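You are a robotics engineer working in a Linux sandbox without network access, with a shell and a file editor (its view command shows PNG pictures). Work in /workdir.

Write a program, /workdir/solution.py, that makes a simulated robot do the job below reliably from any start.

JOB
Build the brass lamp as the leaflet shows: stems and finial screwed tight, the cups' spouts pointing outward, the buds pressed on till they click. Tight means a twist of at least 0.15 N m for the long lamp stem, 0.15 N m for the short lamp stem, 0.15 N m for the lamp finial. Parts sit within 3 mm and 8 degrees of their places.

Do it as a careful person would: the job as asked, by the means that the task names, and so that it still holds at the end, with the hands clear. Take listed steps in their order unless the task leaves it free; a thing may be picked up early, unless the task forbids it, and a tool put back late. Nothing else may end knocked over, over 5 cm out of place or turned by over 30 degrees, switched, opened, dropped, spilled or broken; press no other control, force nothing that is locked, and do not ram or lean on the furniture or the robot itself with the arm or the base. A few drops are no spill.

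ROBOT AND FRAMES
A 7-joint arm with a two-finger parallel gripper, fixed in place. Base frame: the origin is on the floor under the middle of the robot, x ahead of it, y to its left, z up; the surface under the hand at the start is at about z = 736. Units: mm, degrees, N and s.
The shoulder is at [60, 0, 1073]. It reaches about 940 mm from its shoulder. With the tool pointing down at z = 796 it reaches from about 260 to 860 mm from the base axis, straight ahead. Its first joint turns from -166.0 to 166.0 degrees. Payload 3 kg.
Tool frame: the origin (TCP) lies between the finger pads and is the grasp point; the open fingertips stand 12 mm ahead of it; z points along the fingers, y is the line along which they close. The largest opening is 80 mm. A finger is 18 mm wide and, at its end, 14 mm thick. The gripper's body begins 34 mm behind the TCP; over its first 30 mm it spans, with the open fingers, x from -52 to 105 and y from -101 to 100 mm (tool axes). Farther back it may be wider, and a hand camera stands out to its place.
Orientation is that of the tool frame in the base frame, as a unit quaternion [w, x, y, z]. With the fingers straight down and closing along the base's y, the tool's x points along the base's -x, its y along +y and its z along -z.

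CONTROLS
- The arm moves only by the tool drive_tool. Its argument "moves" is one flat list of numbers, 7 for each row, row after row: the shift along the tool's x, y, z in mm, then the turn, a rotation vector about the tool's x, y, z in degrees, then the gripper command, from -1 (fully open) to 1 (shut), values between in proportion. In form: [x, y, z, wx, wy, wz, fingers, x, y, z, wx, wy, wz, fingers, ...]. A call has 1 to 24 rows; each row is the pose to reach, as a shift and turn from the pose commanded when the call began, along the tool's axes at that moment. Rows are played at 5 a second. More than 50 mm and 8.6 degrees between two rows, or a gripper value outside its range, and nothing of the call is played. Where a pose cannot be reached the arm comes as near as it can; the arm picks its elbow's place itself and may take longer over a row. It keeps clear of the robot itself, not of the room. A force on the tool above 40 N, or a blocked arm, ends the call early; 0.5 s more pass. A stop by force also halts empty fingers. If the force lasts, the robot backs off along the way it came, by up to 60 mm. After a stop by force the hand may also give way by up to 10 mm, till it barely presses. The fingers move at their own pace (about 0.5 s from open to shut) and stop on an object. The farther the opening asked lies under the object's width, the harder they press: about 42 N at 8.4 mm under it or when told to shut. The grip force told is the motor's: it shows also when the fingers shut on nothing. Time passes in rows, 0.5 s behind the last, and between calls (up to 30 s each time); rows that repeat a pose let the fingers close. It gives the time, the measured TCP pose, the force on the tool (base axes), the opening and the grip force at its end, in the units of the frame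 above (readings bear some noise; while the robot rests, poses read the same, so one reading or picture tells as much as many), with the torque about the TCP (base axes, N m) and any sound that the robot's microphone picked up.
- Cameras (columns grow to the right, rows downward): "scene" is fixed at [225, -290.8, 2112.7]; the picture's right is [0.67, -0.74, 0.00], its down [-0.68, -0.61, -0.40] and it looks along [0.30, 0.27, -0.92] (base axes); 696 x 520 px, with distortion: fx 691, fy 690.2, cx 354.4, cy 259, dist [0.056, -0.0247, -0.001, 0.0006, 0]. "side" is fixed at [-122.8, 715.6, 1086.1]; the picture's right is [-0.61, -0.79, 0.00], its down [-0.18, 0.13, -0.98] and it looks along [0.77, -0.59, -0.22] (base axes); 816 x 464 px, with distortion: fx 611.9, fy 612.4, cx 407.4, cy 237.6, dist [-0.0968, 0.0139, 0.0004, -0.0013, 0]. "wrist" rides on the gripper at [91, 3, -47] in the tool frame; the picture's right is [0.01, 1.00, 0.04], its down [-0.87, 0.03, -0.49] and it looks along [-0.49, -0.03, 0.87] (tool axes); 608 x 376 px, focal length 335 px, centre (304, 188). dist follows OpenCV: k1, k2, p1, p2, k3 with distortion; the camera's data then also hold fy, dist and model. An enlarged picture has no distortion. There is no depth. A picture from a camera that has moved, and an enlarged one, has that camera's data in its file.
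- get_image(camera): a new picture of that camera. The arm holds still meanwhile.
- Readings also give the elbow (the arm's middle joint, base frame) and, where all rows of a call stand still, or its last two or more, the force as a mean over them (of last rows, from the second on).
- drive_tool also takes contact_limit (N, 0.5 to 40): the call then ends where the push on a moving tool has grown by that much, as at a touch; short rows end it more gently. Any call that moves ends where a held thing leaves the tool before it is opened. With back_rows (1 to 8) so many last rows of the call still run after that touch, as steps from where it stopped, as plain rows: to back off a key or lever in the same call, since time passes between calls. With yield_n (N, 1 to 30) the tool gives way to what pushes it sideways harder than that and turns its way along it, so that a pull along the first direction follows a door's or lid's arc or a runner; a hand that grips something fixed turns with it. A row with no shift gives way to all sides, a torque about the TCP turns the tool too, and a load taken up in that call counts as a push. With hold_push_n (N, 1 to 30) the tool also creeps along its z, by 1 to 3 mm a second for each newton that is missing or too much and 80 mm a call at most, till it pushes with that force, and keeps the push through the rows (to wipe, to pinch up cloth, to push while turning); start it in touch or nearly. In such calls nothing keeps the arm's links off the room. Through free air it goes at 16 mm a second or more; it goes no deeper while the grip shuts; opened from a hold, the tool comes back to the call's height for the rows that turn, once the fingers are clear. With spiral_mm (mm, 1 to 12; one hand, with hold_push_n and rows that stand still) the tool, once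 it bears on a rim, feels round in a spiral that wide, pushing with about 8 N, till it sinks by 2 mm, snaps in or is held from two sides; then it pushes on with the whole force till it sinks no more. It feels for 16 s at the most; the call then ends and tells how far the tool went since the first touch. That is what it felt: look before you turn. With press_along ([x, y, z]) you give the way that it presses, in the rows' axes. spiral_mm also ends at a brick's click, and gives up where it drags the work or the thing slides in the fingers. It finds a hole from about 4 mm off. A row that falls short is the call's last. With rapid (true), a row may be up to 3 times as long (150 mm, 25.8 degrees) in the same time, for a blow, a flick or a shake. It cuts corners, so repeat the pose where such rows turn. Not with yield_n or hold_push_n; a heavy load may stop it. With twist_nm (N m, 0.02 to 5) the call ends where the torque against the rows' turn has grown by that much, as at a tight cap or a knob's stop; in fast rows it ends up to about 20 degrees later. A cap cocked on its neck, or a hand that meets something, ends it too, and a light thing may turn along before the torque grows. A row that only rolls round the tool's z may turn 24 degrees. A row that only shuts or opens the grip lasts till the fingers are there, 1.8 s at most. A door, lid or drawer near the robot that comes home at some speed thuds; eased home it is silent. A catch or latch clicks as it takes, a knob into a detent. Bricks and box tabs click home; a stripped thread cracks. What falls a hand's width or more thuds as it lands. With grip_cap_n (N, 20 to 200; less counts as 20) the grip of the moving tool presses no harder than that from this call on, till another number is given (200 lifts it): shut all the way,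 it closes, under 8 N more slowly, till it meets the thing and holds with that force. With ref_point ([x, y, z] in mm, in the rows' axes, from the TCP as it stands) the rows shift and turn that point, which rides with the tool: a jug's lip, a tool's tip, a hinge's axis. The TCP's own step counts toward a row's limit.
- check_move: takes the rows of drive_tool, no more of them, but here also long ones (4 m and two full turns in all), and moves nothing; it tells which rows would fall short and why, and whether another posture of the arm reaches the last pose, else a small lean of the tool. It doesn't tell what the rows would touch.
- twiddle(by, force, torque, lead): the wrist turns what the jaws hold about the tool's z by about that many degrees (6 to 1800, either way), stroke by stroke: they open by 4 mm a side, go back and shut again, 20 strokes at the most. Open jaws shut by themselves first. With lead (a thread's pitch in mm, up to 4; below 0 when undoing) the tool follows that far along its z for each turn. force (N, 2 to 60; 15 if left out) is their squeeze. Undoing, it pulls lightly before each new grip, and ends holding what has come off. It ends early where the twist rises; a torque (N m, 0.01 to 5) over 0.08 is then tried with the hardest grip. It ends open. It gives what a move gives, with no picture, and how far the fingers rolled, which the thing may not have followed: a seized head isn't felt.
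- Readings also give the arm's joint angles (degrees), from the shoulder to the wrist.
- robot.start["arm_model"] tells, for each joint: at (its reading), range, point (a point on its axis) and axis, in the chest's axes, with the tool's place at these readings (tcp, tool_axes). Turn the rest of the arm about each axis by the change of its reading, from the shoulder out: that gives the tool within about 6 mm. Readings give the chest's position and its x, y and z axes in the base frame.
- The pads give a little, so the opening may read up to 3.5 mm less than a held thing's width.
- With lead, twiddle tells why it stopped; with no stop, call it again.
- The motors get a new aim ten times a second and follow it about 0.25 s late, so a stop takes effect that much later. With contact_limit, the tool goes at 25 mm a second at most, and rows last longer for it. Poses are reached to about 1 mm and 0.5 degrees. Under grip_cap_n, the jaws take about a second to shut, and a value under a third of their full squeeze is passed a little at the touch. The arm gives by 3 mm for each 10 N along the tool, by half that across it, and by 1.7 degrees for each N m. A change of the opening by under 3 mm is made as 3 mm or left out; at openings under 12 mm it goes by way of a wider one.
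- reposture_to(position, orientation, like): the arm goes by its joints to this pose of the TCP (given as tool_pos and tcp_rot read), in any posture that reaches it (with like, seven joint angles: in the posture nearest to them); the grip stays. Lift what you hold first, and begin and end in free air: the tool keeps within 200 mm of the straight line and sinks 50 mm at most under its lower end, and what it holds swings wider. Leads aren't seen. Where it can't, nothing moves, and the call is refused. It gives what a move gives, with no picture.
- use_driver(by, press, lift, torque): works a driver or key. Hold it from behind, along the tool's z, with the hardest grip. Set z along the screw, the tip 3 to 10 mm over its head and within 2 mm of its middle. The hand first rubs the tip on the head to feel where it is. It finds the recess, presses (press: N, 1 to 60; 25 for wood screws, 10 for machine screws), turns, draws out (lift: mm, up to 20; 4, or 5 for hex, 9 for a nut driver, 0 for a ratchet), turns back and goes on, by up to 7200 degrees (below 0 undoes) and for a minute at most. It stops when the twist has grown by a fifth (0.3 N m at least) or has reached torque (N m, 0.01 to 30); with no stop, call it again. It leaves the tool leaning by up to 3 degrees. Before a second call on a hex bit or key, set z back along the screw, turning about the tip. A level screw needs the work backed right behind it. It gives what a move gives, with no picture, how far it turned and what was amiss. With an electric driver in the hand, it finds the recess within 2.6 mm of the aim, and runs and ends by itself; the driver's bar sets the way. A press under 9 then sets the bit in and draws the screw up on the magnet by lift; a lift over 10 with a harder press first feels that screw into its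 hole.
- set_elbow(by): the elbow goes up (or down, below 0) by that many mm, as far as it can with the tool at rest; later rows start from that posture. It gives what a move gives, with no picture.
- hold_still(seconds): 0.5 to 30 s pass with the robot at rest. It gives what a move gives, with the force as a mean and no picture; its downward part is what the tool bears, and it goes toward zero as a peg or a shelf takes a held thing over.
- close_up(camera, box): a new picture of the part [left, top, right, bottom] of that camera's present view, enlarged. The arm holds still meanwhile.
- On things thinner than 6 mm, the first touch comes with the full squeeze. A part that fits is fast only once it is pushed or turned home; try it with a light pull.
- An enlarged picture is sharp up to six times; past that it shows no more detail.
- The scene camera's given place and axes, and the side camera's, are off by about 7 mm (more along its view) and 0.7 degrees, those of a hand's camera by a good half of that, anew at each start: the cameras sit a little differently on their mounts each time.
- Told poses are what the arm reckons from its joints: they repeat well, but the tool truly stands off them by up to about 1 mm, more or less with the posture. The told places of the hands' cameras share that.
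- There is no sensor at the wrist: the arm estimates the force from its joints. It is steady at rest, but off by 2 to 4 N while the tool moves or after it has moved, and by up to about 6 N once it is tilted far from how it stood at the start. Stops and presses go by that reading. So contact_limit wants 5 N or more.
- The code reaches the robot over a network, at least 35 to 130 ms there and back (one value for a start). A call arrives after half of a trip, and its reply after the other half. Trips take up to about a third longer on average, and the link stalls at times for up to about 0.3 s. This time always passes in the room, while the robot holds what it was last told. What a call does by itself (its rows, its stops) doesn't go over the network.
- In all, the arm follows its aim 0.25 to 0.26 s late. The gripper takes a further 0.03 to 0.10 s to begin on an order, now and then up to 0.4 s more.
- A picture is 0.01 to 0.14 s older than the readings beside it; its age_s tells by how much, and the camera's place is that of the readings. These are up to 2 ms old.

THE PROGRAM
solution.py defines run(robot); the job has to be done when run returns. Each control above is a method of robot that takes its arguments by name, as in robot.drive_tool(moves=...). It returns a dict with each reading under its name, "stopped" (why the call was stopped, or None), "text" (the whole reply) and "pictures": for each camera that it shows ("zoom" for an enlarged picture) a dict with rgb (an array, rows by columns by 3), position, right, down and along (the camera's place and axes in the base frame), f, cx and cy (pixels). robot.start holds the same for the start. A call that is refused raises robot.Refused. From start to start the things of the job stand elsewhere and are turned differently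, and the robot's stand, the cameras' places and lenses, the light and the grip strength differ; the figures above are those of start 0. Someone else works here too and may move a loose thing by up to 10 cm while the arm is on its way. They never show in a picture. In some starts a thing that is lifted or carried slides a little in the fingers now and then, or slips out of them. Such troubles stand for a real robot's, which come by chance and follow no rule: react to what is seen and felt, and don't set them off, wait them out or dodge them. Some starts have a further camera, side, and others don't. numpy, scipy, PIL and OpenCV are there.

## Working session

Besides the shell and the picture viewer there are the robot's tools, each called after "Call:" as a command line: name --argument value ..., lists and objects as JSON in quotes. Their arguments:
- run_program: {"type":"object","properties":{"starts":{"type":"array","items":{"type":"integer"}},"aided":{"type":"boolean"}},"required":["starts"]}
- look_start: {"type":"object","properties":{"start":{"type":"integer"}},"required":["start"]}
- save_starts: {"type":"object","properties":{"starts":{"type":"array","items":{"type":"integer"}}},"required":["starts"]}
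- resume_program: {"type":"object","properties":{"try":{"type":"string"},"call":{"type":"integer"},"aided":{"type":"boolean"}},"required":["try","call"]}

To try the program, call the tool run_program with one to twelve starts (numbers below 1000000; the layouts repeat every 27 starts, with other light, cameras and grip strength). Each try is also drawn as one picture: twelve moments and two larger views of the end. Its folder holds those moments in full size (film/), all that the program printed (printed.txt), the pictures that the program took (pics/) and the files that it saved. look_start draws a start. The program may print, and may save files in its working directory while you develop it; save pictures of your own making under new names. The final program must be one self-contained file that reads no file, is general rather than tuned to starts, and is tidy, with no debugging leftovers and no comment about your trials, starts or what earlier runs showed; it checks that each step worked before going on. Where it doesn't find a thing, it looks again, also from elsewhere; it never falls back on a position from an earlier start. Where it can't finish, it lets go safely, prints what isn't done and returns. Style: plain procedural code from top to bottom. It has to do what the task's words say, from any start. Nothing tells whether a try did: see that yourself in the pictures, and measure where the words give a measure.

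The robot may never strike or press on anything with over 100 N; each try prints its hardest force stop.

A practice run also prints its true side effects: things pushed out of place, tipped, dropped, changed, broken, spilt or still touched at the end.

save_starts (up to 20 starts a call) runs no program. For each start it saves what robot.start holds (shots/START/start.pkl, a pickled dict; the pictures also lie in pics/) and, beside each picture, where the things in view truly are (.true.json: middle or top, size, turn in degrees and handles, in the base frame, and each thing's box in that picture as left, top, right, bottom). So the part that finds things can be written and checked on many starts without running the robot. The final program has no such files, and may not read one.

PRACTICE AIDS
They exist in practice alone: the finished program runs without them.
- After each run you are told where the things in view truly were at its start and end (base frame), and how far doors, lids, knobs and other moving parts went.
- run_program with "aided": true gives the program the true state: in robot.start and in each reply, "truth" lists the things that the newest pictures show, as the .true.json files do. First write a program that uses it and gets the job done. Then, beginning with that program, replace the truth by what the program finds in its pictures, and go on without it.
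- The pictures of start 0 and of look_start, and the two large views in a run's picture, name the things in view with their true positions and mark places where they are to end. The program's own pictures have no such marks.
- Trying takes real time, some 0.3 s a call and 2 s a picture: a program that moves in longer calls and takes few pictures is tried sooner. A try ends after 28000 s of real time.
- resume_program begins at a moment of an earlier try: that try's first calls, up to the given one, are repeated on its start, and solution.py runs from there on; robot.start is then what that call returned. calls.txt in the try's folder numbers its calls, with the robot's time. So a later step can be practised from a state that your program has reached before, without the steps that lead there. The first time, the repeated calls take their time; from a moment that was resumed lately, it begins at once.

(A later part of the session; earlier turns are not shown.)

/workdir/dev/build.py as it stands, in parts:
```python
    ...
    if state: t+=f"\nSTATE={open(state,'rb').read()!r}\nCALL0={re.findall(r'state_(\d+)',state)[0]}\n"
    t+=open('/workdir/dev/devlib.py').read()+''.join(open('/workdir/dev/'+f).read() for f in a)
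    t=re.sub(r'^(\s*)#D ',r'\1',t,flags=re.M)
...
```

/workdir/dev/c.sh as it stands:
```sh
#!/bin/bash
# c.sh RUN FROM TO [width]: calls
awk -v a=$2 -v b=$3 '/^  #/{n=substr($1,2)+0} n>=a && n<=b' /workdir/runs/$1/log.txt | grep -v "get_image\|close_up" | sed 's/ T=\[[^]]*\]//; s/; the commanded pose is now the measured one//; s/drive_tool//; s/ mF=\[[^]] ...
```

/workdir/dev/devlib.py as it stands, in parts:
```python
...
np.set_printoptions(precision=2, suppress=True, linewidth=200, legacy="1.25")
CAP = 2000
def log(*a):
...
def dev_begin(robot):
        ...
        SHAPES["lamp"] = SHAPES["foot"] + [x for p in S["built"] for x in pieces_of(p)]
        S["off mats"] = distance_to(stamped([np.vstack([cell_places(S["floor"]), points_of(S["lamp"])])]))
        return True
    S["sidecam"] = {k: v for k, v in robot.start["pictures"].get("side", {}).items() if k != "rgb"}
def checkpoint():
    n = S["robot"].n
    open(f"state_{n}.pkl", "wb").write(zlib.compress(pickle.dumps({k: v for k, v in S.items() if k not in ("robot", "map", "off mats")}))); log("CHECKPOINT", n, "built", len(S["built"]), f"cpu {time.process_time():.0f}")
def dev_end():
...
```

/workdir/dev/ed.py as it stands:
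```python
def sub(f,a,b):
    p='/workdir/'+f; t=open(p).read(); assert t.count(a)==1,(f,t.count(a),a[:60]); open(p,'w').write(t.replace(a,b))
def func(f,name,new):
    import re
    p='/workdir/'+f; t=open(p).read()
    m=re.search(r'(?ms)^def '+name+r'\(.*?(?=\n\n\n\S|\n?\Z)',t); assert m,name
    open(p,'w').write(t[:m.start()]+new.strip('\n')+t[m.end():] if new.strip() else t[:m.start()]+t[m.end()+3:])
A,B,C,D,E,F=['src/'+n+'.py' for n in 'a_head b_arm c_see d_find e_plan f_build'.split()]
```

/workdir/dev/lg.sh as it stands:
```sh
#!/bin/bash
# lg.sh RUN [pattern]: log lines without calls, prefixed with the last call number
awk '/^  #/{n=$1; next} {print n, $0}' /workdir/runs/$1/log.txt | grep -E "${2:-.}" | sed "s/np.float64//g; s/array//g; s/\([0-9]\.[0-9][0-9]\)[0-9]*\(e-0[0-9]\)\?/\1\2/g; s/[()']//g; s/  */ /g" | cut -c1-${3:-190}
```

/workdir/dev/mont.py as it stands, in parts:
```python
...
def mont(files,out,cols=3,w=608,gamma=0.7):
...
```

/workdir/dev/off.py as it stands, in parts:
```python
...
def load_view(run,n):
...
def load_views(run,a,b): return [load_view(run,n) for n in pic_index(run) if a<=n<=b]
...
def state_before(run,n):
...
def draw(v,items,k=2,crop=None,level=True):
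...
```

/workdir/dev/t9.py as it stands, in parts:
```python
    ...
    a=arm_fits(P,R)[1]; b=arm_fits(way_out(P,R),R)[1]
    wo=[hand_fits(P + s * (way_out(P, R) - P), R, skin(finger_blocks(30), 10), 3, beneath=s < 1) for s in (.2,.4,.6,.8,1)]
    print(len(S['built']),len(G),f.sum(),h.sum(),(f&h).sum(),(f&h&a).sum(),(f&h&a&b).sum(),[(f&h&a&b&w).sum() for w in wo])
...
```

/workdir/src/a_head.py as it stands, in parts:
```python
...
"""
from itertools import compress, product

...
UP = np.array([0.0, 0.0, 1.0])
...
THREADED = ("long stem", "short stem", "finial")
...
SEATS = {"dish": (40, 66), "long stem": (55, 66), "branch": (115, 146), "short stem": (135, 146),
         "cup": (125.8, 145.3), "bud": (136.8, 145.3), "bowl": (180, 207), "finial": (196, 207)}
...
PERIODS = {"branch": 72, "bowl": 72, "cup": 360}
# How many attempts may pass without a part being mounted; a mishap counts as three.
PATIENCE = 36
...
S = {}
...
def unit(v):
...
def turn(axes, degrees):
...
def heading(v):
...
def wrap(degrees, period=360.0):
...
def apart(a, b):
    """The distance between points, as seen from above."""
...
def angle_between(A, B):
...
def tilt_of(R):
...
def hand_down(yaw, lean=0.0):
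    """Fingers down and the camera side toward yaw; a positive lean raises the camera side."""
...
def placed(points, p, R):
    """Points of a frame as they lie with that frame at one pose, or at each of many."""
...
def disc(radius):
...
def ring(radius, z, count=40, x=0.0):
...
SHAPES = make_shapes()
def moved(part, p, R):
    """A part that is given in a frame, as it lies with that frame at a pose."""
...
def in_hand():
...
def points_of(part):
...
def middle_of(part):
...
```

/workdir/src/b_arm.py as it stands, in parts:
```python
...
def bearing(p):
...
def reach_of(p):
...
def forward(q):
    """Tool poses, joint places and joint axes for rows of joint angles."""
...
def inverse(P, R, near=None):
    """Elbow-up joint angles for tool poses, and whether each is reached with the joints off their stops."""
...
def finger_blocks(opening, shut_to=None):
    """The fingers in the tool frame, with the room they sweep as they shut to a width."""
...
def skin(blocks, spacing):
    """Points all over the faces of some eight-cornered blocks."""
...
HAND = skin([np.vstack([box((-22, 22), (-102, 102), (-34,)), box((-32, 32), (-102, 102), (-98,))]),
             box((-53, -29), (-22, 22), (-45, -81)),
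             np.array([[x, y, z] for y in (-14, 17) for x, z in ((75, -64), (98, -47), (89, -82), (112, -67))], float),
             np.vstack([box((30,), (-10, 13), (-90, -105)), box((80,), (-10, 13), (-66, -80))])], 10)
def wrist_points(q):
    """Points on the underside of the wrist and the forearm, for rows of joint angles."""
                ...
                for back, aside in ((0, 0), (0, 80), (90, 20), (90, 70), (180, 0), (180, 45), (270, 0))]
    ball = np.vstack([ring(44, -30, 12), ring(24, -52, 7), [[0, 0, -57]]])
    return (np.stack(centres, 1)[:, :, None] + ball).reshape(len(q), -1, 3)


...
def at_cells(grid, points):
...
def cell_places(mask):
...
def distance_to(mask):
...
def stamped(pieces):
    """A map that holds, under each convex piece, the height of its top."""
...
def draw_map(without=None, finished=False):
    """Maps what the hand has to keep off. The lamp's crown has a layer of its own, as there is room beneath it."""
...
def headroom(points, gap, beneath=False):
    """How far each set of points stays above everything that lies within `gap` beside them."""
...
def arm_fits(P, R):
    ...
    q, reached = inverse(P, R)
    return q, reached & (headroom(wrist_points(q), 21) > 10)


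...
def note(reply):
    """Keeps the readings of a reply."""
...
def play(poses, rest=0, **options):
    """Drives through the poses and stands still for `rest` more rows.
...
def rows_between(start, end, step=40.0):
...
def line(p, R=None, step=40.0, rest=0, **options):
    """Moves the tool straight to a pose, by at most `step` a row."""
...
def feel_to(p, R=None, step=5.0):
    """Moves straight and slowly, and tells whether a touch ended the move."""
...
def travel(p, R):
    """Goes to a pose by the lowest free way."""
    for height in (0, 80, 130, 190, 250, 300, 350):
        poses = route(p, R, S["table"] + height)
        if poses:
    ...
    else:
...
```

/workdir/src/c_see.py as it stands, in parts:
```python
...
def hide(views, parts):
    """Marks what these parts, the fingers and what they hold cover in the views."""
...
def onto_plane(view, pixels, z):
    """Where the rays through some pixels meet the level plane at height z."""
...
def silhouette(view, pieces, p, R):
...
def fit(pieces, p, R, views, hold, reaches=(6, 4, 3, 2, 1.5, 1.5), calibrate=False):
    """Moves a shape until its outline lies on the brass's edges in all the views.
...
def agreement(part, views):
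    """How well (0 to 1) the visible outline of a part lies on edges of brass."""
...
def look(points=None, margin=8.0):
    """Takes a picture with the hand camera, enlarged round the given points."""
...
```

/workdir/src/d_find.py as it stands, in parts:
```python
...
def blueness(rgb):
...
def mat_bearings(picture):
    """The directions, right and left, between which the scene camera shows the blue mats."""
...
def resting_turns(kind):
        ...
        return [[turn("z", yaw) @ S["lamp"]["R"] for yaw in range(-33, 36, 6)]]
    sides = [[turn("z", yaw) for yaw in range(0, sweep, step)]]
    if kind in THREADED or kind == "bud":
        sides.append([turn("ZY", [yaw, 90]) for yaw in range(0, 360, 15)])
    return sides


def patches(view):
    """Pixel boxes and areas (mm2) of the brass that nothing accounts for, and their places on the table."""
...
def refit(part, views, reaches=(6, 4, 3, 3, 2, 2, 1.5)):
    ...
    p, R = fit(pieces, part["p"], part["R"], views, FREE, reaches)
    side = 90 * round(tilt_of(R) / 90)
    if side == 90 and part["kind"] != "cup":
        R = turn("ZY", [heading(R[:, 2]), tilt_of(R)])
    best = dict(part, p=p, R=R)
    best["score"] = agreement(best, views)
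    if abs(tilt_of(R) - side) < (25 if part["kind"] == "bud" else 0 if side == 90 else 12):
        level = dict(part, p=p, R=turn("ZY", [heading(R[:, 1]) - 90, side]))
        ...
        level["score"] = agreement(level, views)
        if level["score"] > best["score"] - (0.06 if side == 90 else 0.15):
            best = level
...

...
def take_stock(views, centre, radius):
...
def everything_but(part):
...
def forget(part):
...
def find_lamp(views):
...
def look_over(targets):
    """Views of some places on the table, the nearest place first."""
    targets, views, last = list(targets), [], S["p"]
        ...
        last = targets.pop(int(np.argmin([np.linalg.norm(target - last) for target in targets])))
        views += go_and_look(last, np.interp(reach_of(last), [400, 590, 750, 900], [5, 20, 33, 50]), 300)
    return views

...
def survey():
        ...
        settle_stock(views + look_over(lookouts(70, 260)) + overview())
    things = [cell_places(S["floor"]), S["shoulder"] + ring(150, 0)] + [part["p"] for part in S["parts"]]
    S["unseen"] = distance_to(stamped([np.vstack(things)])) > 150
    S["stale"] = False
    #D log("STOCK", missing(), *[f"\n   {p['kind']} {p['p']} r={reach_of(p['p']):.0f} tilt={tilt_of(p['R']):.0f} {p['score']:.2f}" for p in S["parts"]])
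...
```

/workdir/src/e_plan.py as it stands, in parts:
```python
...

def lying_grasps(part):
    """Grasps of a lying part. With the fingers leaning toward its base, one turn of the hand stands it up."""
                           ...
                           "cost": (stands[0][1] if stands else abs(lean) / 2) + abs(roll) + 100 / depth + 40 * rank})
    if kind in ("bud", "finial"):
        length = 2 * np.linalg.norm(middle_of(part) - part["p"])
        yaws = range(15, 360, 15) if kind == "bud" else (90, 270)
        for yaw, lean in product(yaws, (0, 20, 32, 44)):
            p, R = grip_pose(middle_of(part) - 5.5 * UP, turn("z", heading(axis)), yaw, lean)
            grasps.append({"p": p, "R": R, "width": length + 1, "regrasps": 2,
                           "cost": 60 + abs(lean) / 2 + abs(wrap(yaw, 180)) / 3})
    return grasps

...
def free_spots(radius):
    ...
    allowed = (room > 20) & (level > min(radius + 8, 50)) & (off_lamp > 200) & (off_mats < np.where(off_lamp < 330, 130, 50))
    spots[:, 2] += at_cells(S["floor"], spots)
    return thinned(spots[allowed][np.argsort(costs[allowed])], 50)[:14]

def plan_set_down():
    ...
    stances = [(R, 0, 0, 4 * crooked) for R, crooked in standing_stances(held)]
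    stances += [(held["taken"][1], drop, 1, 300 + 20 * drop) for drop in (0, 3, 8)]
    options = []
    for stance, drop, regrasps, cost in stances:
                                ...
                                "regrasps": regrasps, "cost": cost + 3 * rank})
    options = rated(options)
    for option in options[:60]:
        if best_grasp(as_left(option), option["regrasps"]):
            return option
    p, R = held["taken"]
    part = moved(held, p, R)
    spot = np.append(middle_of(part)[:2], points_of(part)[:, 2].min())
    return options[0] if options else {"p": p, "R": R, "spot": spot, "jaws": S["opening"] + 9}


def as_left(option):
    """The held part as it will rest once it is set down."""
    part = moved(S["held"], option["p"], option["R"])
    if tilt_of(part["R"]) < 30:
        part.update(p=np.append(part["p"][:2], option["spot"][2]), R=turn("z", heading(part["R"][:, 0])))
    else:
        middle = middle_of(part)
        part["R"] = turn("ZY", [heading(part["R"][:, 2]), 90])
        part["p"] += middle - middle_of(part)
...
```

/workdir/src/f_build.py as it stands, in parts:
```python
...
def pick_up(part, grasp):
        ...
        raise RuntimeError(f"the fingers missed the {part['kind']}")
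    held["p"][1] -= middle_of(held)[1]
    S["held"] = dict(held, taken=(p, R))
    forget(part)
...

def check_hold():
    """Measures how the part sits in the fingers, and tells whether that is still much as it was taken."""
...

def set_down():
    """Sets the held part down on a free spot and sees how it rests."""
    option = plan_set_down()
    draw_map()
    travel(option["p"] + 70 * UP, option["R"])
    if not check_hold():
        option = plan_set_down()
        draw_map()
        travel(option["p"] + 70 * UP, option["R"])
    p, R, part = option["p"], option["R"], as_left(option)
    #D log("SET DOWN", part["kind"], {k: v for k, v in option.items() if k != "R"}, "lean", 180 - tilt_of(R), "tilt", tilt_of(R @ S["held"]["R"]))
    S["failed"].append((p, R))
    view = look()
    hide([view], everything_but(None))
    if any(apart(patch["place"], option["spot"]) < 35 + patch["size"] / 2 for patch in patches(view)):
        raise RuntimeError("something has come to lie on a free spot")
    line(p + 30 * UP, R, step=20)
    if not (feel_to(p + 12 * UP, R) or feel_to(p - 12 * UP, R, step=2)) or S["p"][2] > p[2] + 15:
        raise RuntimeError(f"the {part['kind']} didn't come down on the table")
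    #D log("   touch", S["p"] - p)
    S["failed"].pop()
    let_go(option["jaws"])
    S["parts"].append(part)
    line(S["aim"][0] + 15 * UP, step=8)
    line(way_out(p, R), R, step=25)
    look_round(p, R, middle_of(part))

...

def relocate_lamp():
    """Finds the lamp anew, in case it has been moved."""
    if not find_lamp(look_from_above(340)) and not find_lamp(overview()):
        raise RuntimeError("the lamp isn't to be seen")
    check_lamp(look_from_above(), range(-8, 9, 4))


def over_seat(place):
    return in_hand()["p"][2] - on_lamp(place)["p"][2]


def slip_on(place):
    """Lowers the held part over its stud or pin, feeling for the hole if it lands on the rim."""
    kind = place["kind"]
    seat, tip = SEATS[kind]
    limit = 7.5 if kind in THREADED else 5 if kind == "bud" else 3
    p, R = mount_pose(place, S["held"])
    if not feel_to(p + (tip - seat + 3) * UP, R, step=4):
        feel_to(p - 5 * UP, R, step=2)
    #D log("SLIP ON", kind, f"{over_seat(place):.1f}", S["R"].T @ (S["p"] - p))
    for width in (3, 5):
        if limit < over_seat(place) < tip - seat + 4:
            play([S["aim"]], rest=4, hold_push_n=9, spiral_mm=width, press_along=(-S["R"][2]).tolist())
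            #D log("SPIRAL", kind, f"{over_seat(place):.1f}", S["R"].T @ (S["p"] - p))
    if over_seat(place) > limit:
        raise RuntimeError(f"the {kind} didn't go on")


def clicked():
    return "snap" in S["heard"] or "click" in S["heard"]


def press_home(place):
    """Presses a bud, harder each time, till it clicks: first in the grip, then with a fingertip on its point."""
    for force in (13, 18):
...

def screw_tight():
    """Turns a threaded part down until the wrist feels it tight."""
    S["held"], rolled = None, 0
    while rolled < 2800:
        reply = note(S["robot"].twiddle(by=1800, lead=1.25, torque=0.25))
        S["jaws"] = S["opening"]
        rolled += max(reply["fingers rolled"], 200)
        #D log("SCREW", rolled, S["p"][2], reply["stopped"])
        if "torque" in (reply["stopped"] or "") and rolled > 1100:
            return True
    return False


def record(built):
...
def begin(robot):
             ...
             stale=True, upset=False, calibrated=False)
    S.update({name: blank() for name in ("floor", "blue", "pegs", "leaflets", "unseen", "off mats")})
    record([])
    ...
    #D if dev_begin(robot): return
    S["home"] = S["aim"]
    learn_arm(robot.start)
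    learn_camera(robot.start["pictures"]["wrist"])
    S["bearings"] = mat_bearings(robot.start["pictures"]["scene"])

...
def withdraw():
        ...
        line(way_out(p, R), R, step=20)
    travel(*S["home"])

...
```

```bash
cd /workdir; cp -r src /workdir/tmp/src_015; cd dev; cat > e4.py <<'E'
from ed import *
# ---- bounds
func(B,'hand_fits','''
def set_bounds(mats):
    """Maps how far each place lies beyond where hand and wrist may go. Walls may stand just past the mats and parts."""
    table = np.vstack([mats, S["shoulder"] + ring(150, 0)])
    things = np.vstack([table] + [part["p"] for part in S["parts"]])
    S["beyond"] = np.maximum(distance_to(stamped([things])) - 130, distance_to(stamped([table])) - 175)


def strays(points):
    return at_cells(S["beyond"], points).max(-1)


def hand_fits(P, R, fingers, gap=1.5, beneath=False):
    """Whether fingers and hand have room at tool poses."""
    body = placed(HAND, P, R)
    return ((headroom(placed(fingers, P, R), gap, beneath) > 0.8) & (headroom(body, 2 * gap + 4.5, beneath) > 4.5)
            & (strays(body) < 0))
''')
sub(B,'''    return q, reached & (headroom(wrist_points(q), 21) > 10)''','''    wrist = wrist_points(q)
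    return q, reached & (headroom(wrist, 21) > 10) & (strays(wrist) < 0)''')
sub(B,'''    ball = np.vstack([ring(44, -30, 12), ring(24, -52, 7), [[0, 0, -57]]])''','''    ball = np.vstack([ring(52, 0, 12), ring(44, -30, 12), ring(24, -52, 7), [[0, 0, -57]]])''')
func(B,'route','''
def route(p, R, z, straight):
    """Rows that go up to a height, across and down to a pose; None if that way isn't free.

    The hand turns as the joints would turn it, and goes across on their arc or else straight.
    """
    p0, R0 = S["aim"]
    first = inverse(np.append(p0[:2], max(p0[2], z)), R0, S["q"])[0]
    last = inverse(np.append(p[:2], max(p[2], z)), R)[0]
    q = np.linspace(first[0], last[0], 800)
    P, Q, places = forward(q)[:3]
    shortcut = straight * (np.linspace(places[0, 5], places[-1, 5], len(q)) - places[:, 5])
    P += shortcut
    steps = np.maximum(np.linalg.norm(np.diff(P, axis=0), axis=1) / 45, angle_between(Q[:-1], Q[1:]) / 7.5)
    rows = np.append(0, np.cumsum(steps))
    stops = np.searchsorted(rows, np.linspace(0, rows[-1], 2 * int(rows[-1]) + 3))
    body = [HAND, skin(finger_blocks(max(S["jaws"], S["opening"])), 10)]
    if S["held"]:
        body.append(points_of(S["held"])[::3])
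    body, wrist = placed(np.vstack(body), P[stops], Q[stops]), wrist_points(q[stops]) + shortcut[stops, None]
    astray = np.maximum(strays(body), strays(wrist))
    if headroom(body, 21).min() < 18 or headroom(wrist, 21).min() < 20 or astray.max() > max(astray[0], 0) + 12:
        return None
    across = [(P[i], Q[i]) for i in stops[::2]]
    return rows_between((p0, R0), across[0]) + across + across[-1:] + rows_between(across[-1], (p, R))
''')
sub(B,'''    for height in (0, 80, 130, 190, 250, 300, 350):
        poses = route(p, R, S["table"] + height)''','''    for straight, height in product((False, True), (0, 80, 130, 190, 250, 300, 340)):
        poses = route(p, R, S["table"] + height, straight)''')
func(D,'mat_bearings','''
def glimpse_mats(picture):
    """Notes where the scene camera shows the blue mats, and between which directions, right and left."""
    view = {"eye": np.array(picture["position"], float), "f": picture["f"],
            "axes": np.column_stack([picture["right"], picture["down"], picture["along"]]),
            "centre": np.array([picture["cx"], picture["cy"]])}
    blue = blueness(picture["rgb"])
    mask = cv2.erode((blue > np.median(blue) + 0.5).astype(np.uint8), disc(3))
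    points = onto_plane(view, np.argwhere(mask)[:, ::-1], S["table"])
    points = points[(reach_of(points) > 330) & (reach_of(points) < 950)]
    if len(points) < 100:
        points = np.array([table_point(bearing(S["p"]) + azimuth, 600) for azimuth in range(-25, 26)])
    S["bearings"] = np.percentile(bearing(points), [2, 98])
    set_bounds(points[(bearing(points) > S["bearings"][0]) & (bearing(points) < S["bearings"][1])])
''')
sub(D,'''    S["off mats"] = distance_to(stamped([np.vstack([cell_places(S["floor"]), points_of(S["lamp"])])]))
''','''    mats = np.vstack([cell_places(S["floor"]), points_of(S["lamp"])])
    S["off mats"] = distance_to(stamped([mats]))
    set_bounds(mats)
''')
sub(D,'''    things = [cell_places(S["floor"]), S["shoulder"] + ring(150, 0)] + [part["p"] for part in S["parts"]]
    S["unseen"] = distance_to(stamped([np.vstack(things)])) > 150
''','''    set_bounds(cell_places(S["off mats"] == 0))
''')
sub(D,'''        views += go_and_look(last, np.interp(reach_of(last), [400, 590, 750, 900], [5, 20, 33, 50]), 300)
''','''        pitch = np.interp(reach_of(last), [400, 590, 750, 900], [5, 20, 33, 50])
        outward = wrap(heading(last - S["lamp"]["p"]) - bearing(last))
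        views += go_and_look(last, pitch, 300) or go_and_look(last, max(pitch, 38), 300, outward)
''')
sub(D,'''    """Views of some places on the table, the nearest place first."""''','''    """Views of some places on the table, the nearest place first: from the robot's side, or else from the lamp's."""''')
sub(F,'''("floor", "blue", "pegs", "leaflets", "unseen", "off mats")''','''("floor", "blue", "pegs", "leaflets", "off mats")''')
sub(F,'''    S["home"] = S["aim"]
''','')
sub(F,'''    S["bearings"] = mat_bearings(robot.start["pictures"]["scene"])''','''    glimpse_mats(robot.start["pictures"]["scene"])''')
sub(F,'''    travel(*S["home"])''','''    middle = S["bearings"].mean()
    travel(table_point(middle, 330) + 320 * UP, hand_down(middle + 180))''')
func(F,'relocate_lamp','''
def relocate_lamp():
    """Finds the lamp anew, in case it has been moved."""
    draw_map()
    views = [view for around in (-20, 20) for view in go_and_look(S["lamp"]["p"] + 60 * UP, 38, 400, around)]
    if not find_lamp(views) and not find_lamp(overview()):
        raise RuntimeError("the lamp isn't to be seen")
    check_lamp(look_from_above(), range(-8, 9, 4))
''')
# ---- rest tilts
sub(A,'''# How many attempts''','''# The tilts at which a part may rest, beside standing upright.
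LYING = {"long stem": (90,), "short stem": (90,), "finial": (90,), "bud": (90, 122)}
# How many attempts''')
sub(D,'''    sides = [[turn("z", yaw) for yaw in range(0, sweep, step)]]
    if kind in THREADED or kind == "bud":
        sides.append([turn("ZY", [yaw, 90]) for yaw in range(0, 360, 15)])
    return sides
''','''    lying = [[turn("ZY", [yaw, tilt]) for yaw in range(0, 360, 15)] for tilt in LYING.get(kind, ())]
    return [[turn("z", yaw) for yaw in range(0, sweep, step)]] + lying


def resting_tilt(part):
    """The nearest tilt at which a part rests on level ground."""
    return min((0, *LYING.get(part["kind"], ())), key=lambda tilt: abs(tilt - tilt_of(part["R"])))
''')
sub(D,'''    side = 90 * round(tilt_of(R) / 90)
    if side == 90 and part["kind"] != "cup":
''','''    side = resting_tilt(dict(part, R=R))
    if side:
''')
sub(D,'''else 0 if side == 90 else 12)''','''else 0 if side else 12)''')
sub(D,'''(0.06 if side == 90 else 0.15)''','''(0.06 if side else 0.15)''')
# ---- slanting pinches
sub(E,'''def lying_grasps(part):''','''@cache
def slanting_pinch(kind, yaw):
    """Where pads that are turned by `yaw` from square meet a lying part most nearly face to face.

    Gives that point with x along the part, the room that the part needs there, and how far off the pads' middles it bears.
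    """
    side = np.vstack([np.linspace(piece[:-40:40], piece[40::40], 12).reshape(-1, 3) for piece in SHAPES[kind]])
    edge = np.vstack([side, side * [-1, 1, 1]])[:, [2, 0, 1]] @ turn("z", yaw)
    balance = LYING_GRIPS[kind][0][0] * np.cos(np.radians(yaw))
    pinches = []
    for shift in range(-12, 13):
        x, y = np.abs(edge[:, 0] - balance - shift), edge[:, 1]
        touching = [np.argmax(np.where(x < 11, sign * y - 0.15 * x, -np.inf)) for sign in (1, -1)]
        middle = y[touching].mean()
        pinches.append((x[touching].max() + abs(shift) / 5, shift, middle, 2 * np.abs(y[x < 18] - middle).max()))
    flaw, shift, middle, width = min(pinches)
    return turn("z", yaw) @ [balance + shift, middle, 0], np.ceil(width), flaw


def lying_grasps(part):''')
sub(E,'''    if kind in ("bud", "finial"):
        length = 2 * np.linalg.norm(middle_of(part) - part["p"])
        yaws = range(15, 360, 15) if kind == "bud" else (90, 270)
        for yaw, lean in product(yaws, (0, 20, 32, 44)):
            p, R = grip_pose(middle_of(part) - 5.5 * UP, turn("z", heading(axis)), yaw, lean)
            grasps.append({"p": p, "R": R, "width": length + 1, "regrasps": 2,
                           "cost": 60 + abs(lean) / 2 + abs(wrap(yaw, 180)) / 3})
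''','''    for yaw, lean, roll in product(range(10, 360, 10), (0, 20, -20, 32, 44), (0, 12, -12)):
        point, width, flaw = slanting_pinch(kind, yaw)
        if width < 66 and flaw < 8:
            frame = turn("ZX", [heading(axis) + yaw, roll])
            p, R = grip_pose(part["p"] - level @ point - 5.5 * frame[:, 2], frame, 0, lean)
            grasps.append({"p": p, "R": R, "width": width, "regrasps": 2,
                           "cost": 50 + abs(lean) / 2 + 2 * abs(roll) + abs(wrap(yaw, 180)) / 4 + 5 * flaw})
''')
sub(A,'''from itertools import''','''from functools import cache
from itertools import''')
sub(E,'''    stances += [(held["taken"][1], drop, 1, 300 + 20 * drop) for drop in (0, 3, 8)]
''','''    stances += [(R, drop, 1, 300 + 20 * drop + 200 * rank)
                for rank, R in enumerate(lying_stances(held)) for drop in (0, 3, 8)]
''')
sub(E,'''@cache
def slanting_pinch''','''def lying_stances(held):
    """The hand's turns that lay a held part down: level, or else as it was taken."""
    R = held["taken"][1]
    axis, tilt = R @ held["R"][:, 2], tilt_of(R @ held["R"])
    if tilt < 50 or abs(tilt - 90) < 6:
        return [R]
    return [Rotation.from_rotvec((90 - tilt) * unit(np.cross(UP, axis)), degrees=True).as_matrix() @ R, R]


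@cache
def slanting_pinch''')
sub(E,'''    options = rated(options)
    for option in options[:60]:
        if best_grasp(as_left(option), option["regrasps"]):
            return option
    p, R = held["taken"]
    part = moved(held, p, R)
    spot = np.append(middle_of(part)[:2], points_of(part)[:, 2].min())
    return options[0] if options else {"p": p, "R": R, "spot": spot, "jaws": S["opening"] + 9}
''','''    p, R = held["taken"]
    part = moved(held, p, R)
    best = {"p": p, "R": R, "spot": np.append(middle_of(part)[:2], points_of(part)[:, 2].min()),
            "jaws": S["opening"] + 9, "cost": np.inf}
    for option in rated(options)[:60]:
        if best["cost"] > option["cost"] + 100 * option["regrasps"] + 75:
            grasp = best_grasp(as_left(option), option["regrasps"])
            option["cost"] += grasp["cost"] if grasp else 1000
            best = min(best, option, key=lambda option: option["cost"])
    return best
''')
sub(E,'''        part["R"] = turn("ZY", [heading(part["R"][:, 2]), 90])''','''        part["R"] = turn("ZY", [heading(part["R"][:, 2]), max(resting_tilt(part), 90)])''')
sub(E,'''    spots[:, 2] += at_cells(S["floor"], spots)
''','''    for p, _ in S["failed"]:
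        costs += 100 * (apart(spots, p) < 80)
    spots[:, 2] += at_cells(S["floor"], spots)
''')
# ---- handling
sub(F,'''    held["p"][1] -= middle_of(held)[1]
''','''    held["p"][1] = (part["p"] - p) @ R[:, 1]
''')
func(F,'check_hold','''
def swung(view):
    """The held part, swung between the pads to where it covers the most brass in a view."""
    evidence = np.sign(view["level"]) * (1 - view["hidden"])
    parts = [moved(S["held"], S["p"], S["R"] @ turn("y", angle)) for angle in range(-90, 91, 5)]
    return max(parts, key=lambda part: (evidence * silhouette(view, SHAPES[part["kind"]], part["p"], part["R"])).sum())


def check_hold():
    """Measures how the part sits in the fingers, and tells whether that is still much as it was taken.

    It is taken to have turned or swung only where that suits the picture far better than a mere slide.
    """
    before = in_hand()
    view = dict(look(points_of(before), 20), held=[])
    hide([view], everything_but(None))
    axes, now, best = np.kron(np.eye(2), S["R"]), before, 0.4
    for start, turning in ((before, [1e4, 1e4, 1e4]), (before, [30, 0.3, 0.05]), (swung(view), [30, 0.3, 0.05])):
        hold = axes @ np.diag([0.1, 1e-4, 1e-4] + turning) @ axes.T
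        p, R = fit(SHAPES[before["kind"]], start["p"], start["R"], [view], hold, (8, 6, 4, 3, 2, 1.5, 1))
        score = agreement(dict(before, p=p, R=R), [view])
        #D log("HOLD", before["kind"], S["R"].T @ (middle_of(dict(before, p=p, R=R)) - middle_of(before)), S["R"].T @ Rotation.from_matrix(R @ before["R"].T).as_rotvec(degrees=True), f"{agreement(before, [view]):.2f} -> {score:.2f}", "taken" * int(score > best + 0.12))
        if score > best + 0.12:
            now, best = dict(before, p=p, R=R), score
    S["held"] = moved(now, -S["R"].T @ S["p"], S["R"].T)
    return np.linalg.norm(now["p"] - before["p"]) < 6 and tilt_of(before["R"].T @ now["R"]) < 4


def spot_is_free(spot):
    view = look()
    hide([view], everything_but(None))
    return all(apart(patch["place"], spot) > 35 + patch["size"] / 2 for patch in patches(view))
''')
func(F,'set_down','''
def set_down():
    """Sets the held part down on a free spot and sees how it rests."""
    for _ in range(3):
        option = plan_set_down()
        p, R = option["p"], option["R"]
        draw_map()
        travel(p + 70 * UP, R)
        if check_hold():
            if spot_is_free(option["spot"]):
                break
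            S["failed"].append((p, R))
    part = as_left(option)
    #D log("SET DOWN", part["kind"], {k: v for k, v in option.items() if k != "R"}, "lean", 180 - tilt_of(R), "tilt", tilt_of(R @ S["held"]["R"]))
    if not feel_to(p + 12 * UP, R):
        feel_to(p - 30 * UP, R, step=2)
    #D log("   touch", S["p"] - p)
    if abs(S["p"][2] - p[2]) > 12 and not S["upset"]:
        S["failed"].append((p, R))
        raise RuntimeError(f"the {part['kind']} didn't come down on the table")
    let_go(option["jaws"])
    S["parts"].append(part)
    line(S["aim"][0] + 15 * UP, step=8)
    line(way_out(p, R), R, step=25)
    look_round(p, R, middle_of(part))
''')
func(F,'slip_on','''
def slip_on(place):
    """Lowers the held part over its stud or pin, feeling for the hole if it lands on the rim.

    A part that still seems to stand high is on only if it withstands a light pull.
    """
    kind = place["kind"]
    seat, tip = SEATS[kind]
    limit = {"long stem": 7.5, "short stem": 7.5, "finial": 8.5, "bud": 5}.get(kind, 3)
    p, R = mount_pose(place, S["held"])
    if not feel_to(p + (tip - seat + 3) * UP, R, step=4):
        feel_to(p - 5 * UP, R, step=2)
    #D log("SLIP ON", kind, f"{over_seat(place):.1f}", S["R"].T @ (S["p"] - p))
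    for width in (3, 5):
        if limit < over_seat(place) < tip - seat + 4:
            play([S["aim"]], rest=4, hold_push_n=9, spiral_mm=width, press_along=(-S["R"][2]).tolist())
            #D log("SPIRAL", kind, f"{over_seat(place):.1f}", S["R"].T @ (S["p"] - p))
    height = over_seat(place)
    if height > limit:
        feel_to(S["p"] + 20 * UP, step=2)
        if over_seat(place) > height + 2 or kind not in (*THREADED, "bud"):
            raise RuntimeError(f"the {kind} didn't go on")
''')
func(F,'screw_tight','''
def screw_tight():
    """Turns a threaded part down until the wrist feels it tight and a further try turns it no more."""
    S["held"], rolled = None, 0
    for _ in range(7):
        reply = note(S["robot"].twiddle(by=1800, lead=1.25, torque=0.25))
        S["jaws"] = S["opening"]
        rolled += reply["fingers rolled"]
        #D log("SCREW", rolled, S["p"][2], reply["stopped"])
        if "torque" in (reply["stopped"] or "") and reply["fingers rolled"] < 20 and rolled > 1100:
            return True
    return False
''')
E
python3 e4.py; sed -i 's/^    S\["off mats"\] = distance_to(stamped(\[np.vstack(\[cell_places(S\["floor"\]), points_of(S\["lamp"\])\])\]))$/&; set_bounds(cell_places(S["off mats"] == 0))/' off.py
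python3 - <<'E'
t=open('/workdir/dev/devlib.py').read()
t=t.replace('''points_of(S["lamp"])])]))
        return True''','''points_of(S["lamp"])])])); set_bounds(cell_places(S["off mats"] == 0))
        return True''').replace('("robot", "map", "off mats")','("robot", "map", "off mats", "beyond")')
open('/workdir/dev/devlib.py','w').write(t)
E
cat > t11.py <<'E'
from off import *
for k in LYING: print(k,[(y,*slanting_pinch(k,y)[0][:2].round().astype(int).tolist(),int(slanting_pinch(k,y)[1]),round(slanting_pinch(k,y)[2],1)) for y in range(0,91,10)])
for run,n in (('015_start103',100),('015_start103',665),('015_start106',105),('015_start106',750)):
    state_before(run,n); part=[p for p in S['parts'] if p['kind']=='finial'][0]
    t=time.time(); g=plan_grasp(part); print(run,n,len(S['built']),g and ({k:v for k,v in g.items() if k!='R'},180-tilt_of(g['R']),wrap(heading(g['R'][:,0])-heading(part['R'][:,2])),g['R'][2,1]),time.time()-t)
E
python3 t11.py
```

```text
long stem [(0, 31, 0, 30, 0.5), (10, 29, 0, 32, 4.1), (20, 29, 0, 37, 1.3), (30, 31, 1, 53, 0.8), (40, 41, 1, 56, 7.6), (50, 42, 2, 80, 5.0), (60, 30, 1, 76, 3.7), (70, 29, -3, 101, 6.7), (80, 45, 5, 93, 2.3), (90, 46, 8, 92, 7.5)]
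short stem [(0, 27, 0, 24, 0.2), (10, 27, 0, 30, 3.1), (20, 33, 0, 37, 8.2), (30, 34, 0, 46, 5.4), (40, 37, 2, 52, 6.8), (50, 23, 1, 55, 5.1), (60, 22, 0, 77, 1.2), (70, 36, 5, 74, 6.4), (80, 36, 6, 74, 3.4), (90, 36, 8, 72, 7.5)]
finial [(0, 25, 0, 27, 0.4), (10, 26, 0, 29, 1.9), (20, 26, 0, 43, 0.5), (30, 33, 3, 39, 5.5), (40, 16, 0, 48, 4.9), (50, 15, 0, 56, 2.1), (60, 28, 6, 56, 9.0), (70, 27, 6, 58, 4.4), (80, 28, 7, 58, 4.2), (90, 28, 7, 56, 8.3)]
bud [(0, 12, 0, 15, 0.1), (10, 12, 0, 18, 0.9), (20, 6, 0, 18, 4.7), (30, 7, 0, 19, 3.4), (40, 6, 0, 22, 1.3), (50, 10, 2, 22, 3.8), (60, 10, 2, 23, 2.3), (70, 11, 2, 23, 1.0), (80, 11, 2, 23, 3.1), (90, 11, 4, 22, 3.5)]
015_start103 100 1 ({'p': array([671.5 , 508.72, 761.8 ]), 'width': 56.0, 'regrasps': 2, 'cost': 279.27522544124236, 'jaws': 68.0}, 0.0, -130.0, 1.2246467991473532e-16) 0.5205283164978027
015_start103 665 15 None 0.47966742515563965
015_start106 105 1 ({'p': array([794.66, 105.82, 770.53]), 'width': 56.0, 'regrasps': 2, 'cost': 289.6813480652736, 'jaws': 68.0}, 0.0, 50.0, 1.2246467991473532e-16) 0.5084586143493652
015_start106 750 15 None 0.479156494140625
```

```bash
cd /workdir/dev; ./lg.sh 015_start100 "PICK|HOLD|SET|CHECK" 230 | sed -n 12,30p; ./c.sh 015_start100 156 164 200; ./lg.sh 015_start107 "PICK|HOLD|SET|CHECK" 230 | grep -E "^#(8[2-5])"
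```

```text
#123 PICK long stem [363.35 388.51 754.76] tilt 90 score 0.93 {p: [366.27, 359.64, 757.64], width: 29.6, regrasps: 2, cost: 213.07, jaws: 41.6} 0.24
#129 PICK long stem [363.35 388.63 754.75] tilt 89 score 0.95 {p: [366.22, 359.8 , 758. ], width: 29.6, regrasps: 2, cost: 171.24, jaws: 41.6} 0.50
#135 HOLD long stem [ 0.03 -0.22 0.48] [-0. -0. 0.] 0.94 -> 0.98 taken
#135 HOLD long stem [ 0.02 -0.24 0.47] [ 0. -0.2 0.03] 0.94 -> 0.98 
#135 SET DOWN long stem {p: [238.26, 488.54, 757.39], width: 31.1, spot: [239.92, 471.86, 739.87], regrasps: 1, cost: 300.05, jaws: 43.1} lean 0.50 tilt 89.79
#148 CHECKPOINT 148 built 1 cpu 20
#156 PICK long stem [231.82 517.93 753.98] tilt 90 score 0.92 {p: [240.81, 461.34, 764.38], width: 25.7, regrasps: 1, cost: 182.87, jaws: 32.7} 36.67
#162 HOLD long stem [ 0.02 -0.6 1.74] [0. 0. 0.] 0.17 -> 0.31 
#162 HOLD long stem [3.68 0.04 4.66] [ 0.02 -10.68 3.43] 0.17 -> 0.51 
#162 SET DOWN long stem {p: [276.15, 480.34, 798.86], width: 26.6, spot: [270.44, 475.52, 739.87], regrasps: 0, cost: 25.67, jaws: 38.6} lean 53.64 tilt 4.50
#179 HOLD long stem [ 0. -1.05 2.1 ] [0. 0. 0.] 0.18 -> 0.29 
#179 HOLD long stem [ 3.58 -0.44 4.61] [ -0.01 -10.2 2.96] 0.18 -> 0.47 
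#179 SET DOWN long stem {p: [269.18, 482.85, 798.86], width: 26.6, spot: [270.5 , 475.49, 739.87], regrasps: 0, cost: 21.90, jaws: 38.6} lean 53.64 tilt 4.50
#196 HOLD long stem [-0.02 0.64 0.52] [-0. 0. -0.] 0.24 -> 0.32 
#196 HOLD long stem [-0.72 -0.07 2.06] [0.02 1.2 5.66] 0.24 -> 0.43 
#196 SET DOWN long stem {p: [264.69, 480.31, 798.86], width: 26.6, spot: [270.44, 475.52, 739.87], regrasps: 0, cost: 24.49, jaws: 38.6} lean 53.64 tilt 4.50
#214 HOLD long stem [ 0.02 -0.71 1.83] [0. 0. 0.] 0.18 -> 0.31 
#214 HOLD long stem [ 3.71 -0.12 4.78] [ 0.01 -10.76 3.02] 0.18 -> 0.51 
#214 SET DOWN long stem {p: [286.97, 425.33, 798.86], width: 26.6, spot: [285.69, 417.96, 739.87], regrasps: 0, cost: 25.06, jaws: 38.6} lean 53.64 tilt 4.50
PICK long stem [231.82 517.93 753.98] tilt 90 score 0.92 {'p': array([240.81, 461.34, 764.38]), 'width': 25.7, 'regrasps': 1, 'cost': 182.87619787293323, 'jaws': 32.7} 36.676403201347796
  #157  n=2 to=[30.4,-1.3,-2.0,-0.2,-5.0,-0.5,0.2] -> t=214.8 p=[255.6,435.8,804.9] F=[-1.6,1.7,1.3] op=33.2 gf=0.0 q=[7,32,54,141,70,7,-105]
  #158  contact_limit=7 n=11 to=[0.1,-0.3,50.0,-0.0,0.1,0.1,0.2] -> t=217.6 p=[241.9,461.4,764.6] F=[-1.1,2.8,0.7] op=33.2 gf=0.0 q=[12,44,53,135,70,0,-109]
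  #159  n=2 to=[0.0,0.0,0.0,0.0,0.0,0.0,1.0] -> t=218.8 p=[241.3,460.8,764.5] F=[-0.4,2.6,0.6] op=25.1 gf=36.3 q=[12,44,53,135,71,0,-109]
  #160  n=7 to=[-7.5,5.1,-121.9,0.1,-0.1,-0.0,1.0] -> t=220.8 p=[275.0,405.2,867.3] F=[-1.6,0.5,-1.9] op=24.6 gf=35.6 q=[0,12,57,147,66,24,-96]
  #161  n=20 to=[-65.1,-7.6,36.7,6.6,69.5,61.4,1.0] -> t=226.8 p=[276.6,480.5,868.8] F=[-0.7,-0.6,-1.4] op=24.6 gf=35.7 q=[42,45,21,87,4,99,23]
HOLD long stem [ 0.02 -0.6   1.74] [0. 0. 0.] 0.17 -> 0.31 
HOLD long stem [3.68 0.04 4.66] [  0.02 -10.68   3.43] 0.17 -> 0.51 
SET DOWN long stem {'p': array([276.15, 480.34, 798.86]), 'width': 26.6, 'spot': array([270.44, 475.52, 739.87]), 'regrasps': 0, 'cost': 25.67046777845683, 'jaws': 38.6} lean 53.648243101199526 tilt 4
MISHAP something has come to lie on a free spot ['set_down']
  #164  contact_limit=7 n=14 to=[56.1,-0.1,-41.9,0.0,0.0,0.0,1.0] -> t=230.5 p=[276.5,480.8,939.0] F=[-0.1,0.7,-2.2] op=24.6 gf=36.0 q=[41,40,22,85,6,106,25]
#82 HOLD dish [-0.56 -0.06 0.55] [ 0. 0.01 -0. ] 0.70 -> 0.86 taken
#82 HOLD dish [-0.56 -0.01 0.19] [0.1 1.06 1.62] 0.70 -> 0.89 
#821 PICK bud [ 572.62 -120.54 751.38] tilt 110 score 0.89 {p: [ 587.44, -119.49, 754.94], width: 14.8, regrasps: 2, cost: 228.91, jaws: 26.8} 4.98
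#829 PICK bud [ 573.72 -120.72 753.16] tilt 120 score 0.94 {p: [ 589.09, -119.04, 754.9 ], width: 14.8, regrasps: 2, cost: 192.52, jaws: 26.8} 2.39
#835 HOLD bud [-0.12 -0.26 -0.45] [0. 0. 0.] 0.76 -> 0.84 taken
#835 HOLD bud [ 0.42 -0.11 -0.39] [ 0. 4.48 -1.66] 0.76 -> 0.98 taken
#836 SET DOWN bud {p: [ 584.74, -133.44, 755.24], width: 15.4, spot: [ 577.84, -134.31, 740.5 ], regrasps: 1, cost: 300.13, jaws: 27.4} lean 2.39 tilt 124.98
#849 CHECKPOINT 849 built 13 cpu 77
#855 PICK bud [ 568.97 -135.18 753.45] tilt 120 score 0.93 {p: [ 584.31, -133.46, 755.34], width: 14.8, regrasps: 2, cost: 192.31, jaws: 26.8} 1.82
```

```bash
cd /workdir/dev; cat > t12.py <<'E'
from off import *
import off
off.log=print
run='015_start100'; state_before(run,156); print(S['arm']['range'])
part=[p for p in S['parts'] if p['kind']=='long stem'][0]
g=load_view(run,156); R=S['R']@turn('y',-5); p=np.array([241.3,460.8,764.5])
S['held']=dict(moved(part,-R.T@p,R.T),taken=(p,R)); forget(part)
v=load_view(run,162); off.look=lambda *a:v
t=time.time(); print(check_hold(),time.time()-t); h=in_hand()
ims=[draw(v,[(h['kind'],h['p'],h['R'])],1)]
t=time.time(); o=plan_set_down(); print({k:v for k,v in o.items() if k!='R'},180-tilt_of(o['R']),tilt_of(o['R']@S['held']['R']),time.time()-t)
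run='015_start107'; state_before(run,855); S['held']=None
part=[p for p in S['parts'] if p['kind']=='bud'][0]
V=load_views(run,850,855); take_stock(V,middle_of(part),75); print(part['p'],tilt_of(part['R']),part['score'],S['table'])
ims.append(draw(V[-1],[('bud',part['p'],part['R'])],3,(200,120,403,245)))
g=plan_grasp(part); p,R=g['p'],g['R']; print(g)
S['held']=dict(moved(part,-R.T@p,R.T),taken=(p,R)); forget(part); S['opening']=14
t=time.time(); o=plan_set_down(); print({k:v for k,v in o.items() if k!='R'},180-tilt_of(o['R']),tilt_of(o['R']@S['held']['R']),time.time()-t)
mont(ims,'../tmp/m.png',2,608)
E
python3 t12.py; cd ..; python3 - <<'E'
import re,glob,numpy as np
Q=[]
for f in glob.glob('/workdir/runs/015_*/log.txt'):
    for l in open(f):
        m=re.search(r' q=(\[[^]]*\])',l)
        if m: Q.append(eval(m[1]))
Q=np.array(Q); print(np.percentile(Q,[0,1,5,50,95,99,100],axis=0))
for lo,hi in ((-90,-10),(-10,5),(5,15),(15,25),(25,40),(40,200)):
    s=Q[(Q[:,5]>=lo)&(Q[:,5]<hi)]; print(lo,hi,len(s),len(s) and np.percentile(np.abs(s[:,2]),[50,90,100]))
print(Q[np.abs(Q[:,2])>38][::6])
E
```

```text
[[-164.  164.]
 [ -99.   99.]
 [-164.  164.]
 [   6.  174.]
 [-164.  164.]
 [ -33.  179.]
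 [-209.  119.]]
HOLD long stem [ 0.   -2.32  3.64] [0. 0. 0.] 0.07 -> 0.31 
HOLD long stem [ 2.01 -3.61  0.7 ] [ 0.04 -7.77 13.27] 0.07 -> 0.33 
HOLD long stem [ 8.39 -1.88  5.18] [-0.69 36.08  2.18] 0.07 -> 0.74 taken
False 0.04631233215332031
{'p': array([275.24, 485.47, 802.69]), 'width': 26.6, 'spot': array([270.44, 475.52, 739.87]), 'regrasps': 0, 'cost': 6.3084993790684685, 'jaws': 38.6} 20.848728378313098 0.5113516345637563 2.1891286373138428
[ 569.14 -135.22  753.64] 121.99999874141636 0.9282126765501126 732.4951361001263
{'p': array([ 584.52, -133.34,  754.94]), 'R': array([[-0.99, -0.12, -0.07],
       [-0.12,  0.99, -0.01],
       [ 0.07,  0.  , -1.  ]]), 'width': 14.8, 'regrasps': 2, 'cost': 232.57570169177862, 'jaws': 26.8}
{'p': array([468.19, 414.82, 757.22]), 'width': 16, 'spot': array([466.89, 413.43, 740.5 ]), 'regrasps': 1, 'cost': 496.90479327810124, 'jaws': 28} 28.0 90.0 3.0835750102996826
[[ -67.    -31.    -67.     30.   -104.    -28.   -193.  ]
 [ -39.    -22.    -31.     50.    -70.    -21.   -179.  ]
 [ -27.     -4.    -19.     75.    -32.     17.   -146.75]
 [  10.     24.      4.    115.      0.     49.     -4.  ]
 [  54.     51.     29.    149.     32.     85.     67.  ]
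 [  67.     66.     37.    157.     66.    100.15  100.  ]
 [  82.     81.     62.    162.    129.    122.    118.  ]]
-90 -10 109 [13.  29.2 67. ]
-10 5 17 [19. 41. 53.]
5 15 83 [15.  38.8 55. ]
15 25 396 [ 8.5 24.  57. ]
25 40 1184 [11. 27. 62.]
40 200 3397 [10. 25. 52.]
[[  -9   11   39  153   80   23 -143]
 [  58   23  -52  121   25   47  118]
 [ -12   10  -39  139   11   32   89]
 [ -39   32   62  144    1   25 -102]
 [   0   28   41  130   17   48 -133]
 [   6    5   39  147   76   11 -126]
 [  16   13   44  142   55   24  -82]
 [  11   30   55  140   67    8  -98]
 [  15    2   40  150   -4   27  -56]
 [  34    6   39  127   -4   70    1]]
```

View /workdir/tmp/m.png

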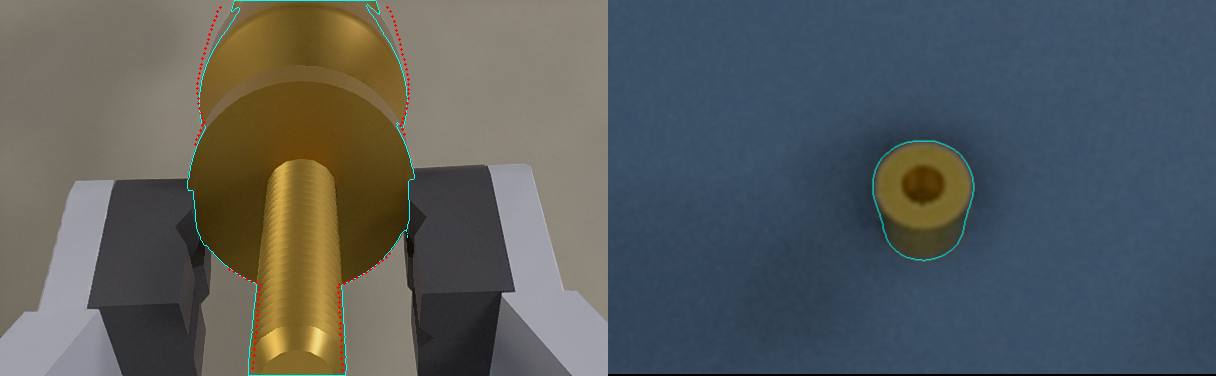

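```bash
cd /workdir; sed -i 's/^CAP = 2000/CAP = 2400/' dev/devlib.py; python3 dev/build.py none.py; cd dev; cat > t13.py <<'E'
from off import *
import off
# overview + initial bounds on all saved starts
for n in range(30):
    st=pickle.load(open(f'/workdir/shots/{n}/start.pkl','rb'))
    class Rb: start=st
    off.dev_begin=lambda r:False
    S.clear(); begin(Rb); draw_map()
    cnt=[]
    def tv(p,R):
        for k,(s,h) in enumerate(product((False,True),(0,80,340))):
            if route(p,R,S['table']+h,s): break
        else: k=-1
        cnt.append(k); S['aim']=(p,R); S['p'],S['R']=p,R; S['q']=inverse(p,R)[0][0]
    off.travel=tv; off.look=lambda *a:1
    s0=strays(placed(HAND,S['p'],S['R']))
    print(n,S['bearings'].round(),round(s0),len(overview()),cnt)
E
python3 t13.py
```

```text
0 [-27.  45.] -130 10 [0, 0, 0, 0, 0, 0, 0, 0, 0, 0]
1 [-30.  43.] -75 10 [0, 0, 0, 0, 0, 0, 0, 0, 0, 0]
2 [-71.  -2.] -130 10 [0, 0, 0, 0, 0, 0, 0, 0, 0, 0]
3 [21. 86.] 84 10 [0, 0, 0, 0, 0, 0, 0, 0, 0, 0]
4 [19. 82.] -130 10 [0, 0, 0, 0, 0, 0, 0, 0, 0, 0]
5 [-21.  49.] -130 10 [0, 0, 0, 0, 0, 0, 0, 0, 0, 0]
6 [ 0. 69.] -130 10 [0, 0, 0, 0, 0, 0, 0, 0, 0, 0]
7 [-28.  40.] -130 10 [0, 0, 0, 0, 0, 0, 0, 0, 0, 0]
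8 [-4. 58.] -130 10 [0, 0, 0, 0, 0, 0, 0, 0, 0, 0]
9 [ 4. 74.] -21 10 [0, 0, 0, 0, 0, 0, 0, 0, 0, 0]
10 [-38.  34.] -130 10 [0, 0, 0, 0, 0, 0, 0, 0, 0, 0]
11 [ 7. 77.] 30 10 [0, 0, 0, 0, 0, 0, 0, 0, 0, 0]
12 [34. 95.] -9 10 [0, 0, 0, 0, 0, 0, 0, 0, 0, 0]
13 [ 4. 73.] 72 10 [0, 0, 0, 0, 0, 0, 0, 0, 0, 0]
14 [ 45. 111.] 105 10 [0, 0, 0, 0, 0, 0, 0, 0, 0, 0]
15 [-17.  58.] -130 10 [0, 0, 0, 0, 0, 0, 0, 0, 0, 0]
16 [-29.  43.] -69 10 [0, 0, 0, 0, 0, 0, 0, 0, 0, 0]
17 [-34.  33.] -130 10 [0, 0, 0, 0, 0, 0, 0, 0, 0, 0]
18 [-33.  44.] -130 10 [0, 0, 0, 0, 0, 0, 0, 0, 0, 0]
19 [-2. 69.] -13 10 [0, 0, 0, 0, 0, 0, 0, 0, 0, 0]
20 [ 8. 74.] -110 10 [0, 0, 0, 0, 0, 0, 0, 0, 0, 0]
21 [-16.  57.] -50 10 [0, 0, 0, 0, 0, 0, 0, 0, 0, 0]
22 [ 5. 68.] -76 10 [0, 0, 0, 0, 0, 0, 0, 0, 0, 0]
23 [ 6. 77.] -130 10 [0, 0, 0, 0, 0, 0, 0, 0, 0, 0]
24 [-40.  32.] -130 10 [0, 0, 0, 0, 0, 0, 0, 0, 0, 0]
25 [-26.  47.] -130 10 [0, 0, 0, 0, 0, 0, 0, 0, 0, 0]
26 [-22.  53.] 53 10 [0, 0, 0, 0, 0, 0, 0, 0, 0, 0]
27 [-28.  44.] 55 10 [0, 0, 0, 0, 0, 0, 0, 0, 0, 0]
28 [-25.  46.] -130 10 [0, 0, 0, 0, 0, 0, 0, 0, 0, 0]
29 [-31.  41.] -130 10 [0, 0, 0, 0, 0, 0, 0, 0, 0, 0]
```

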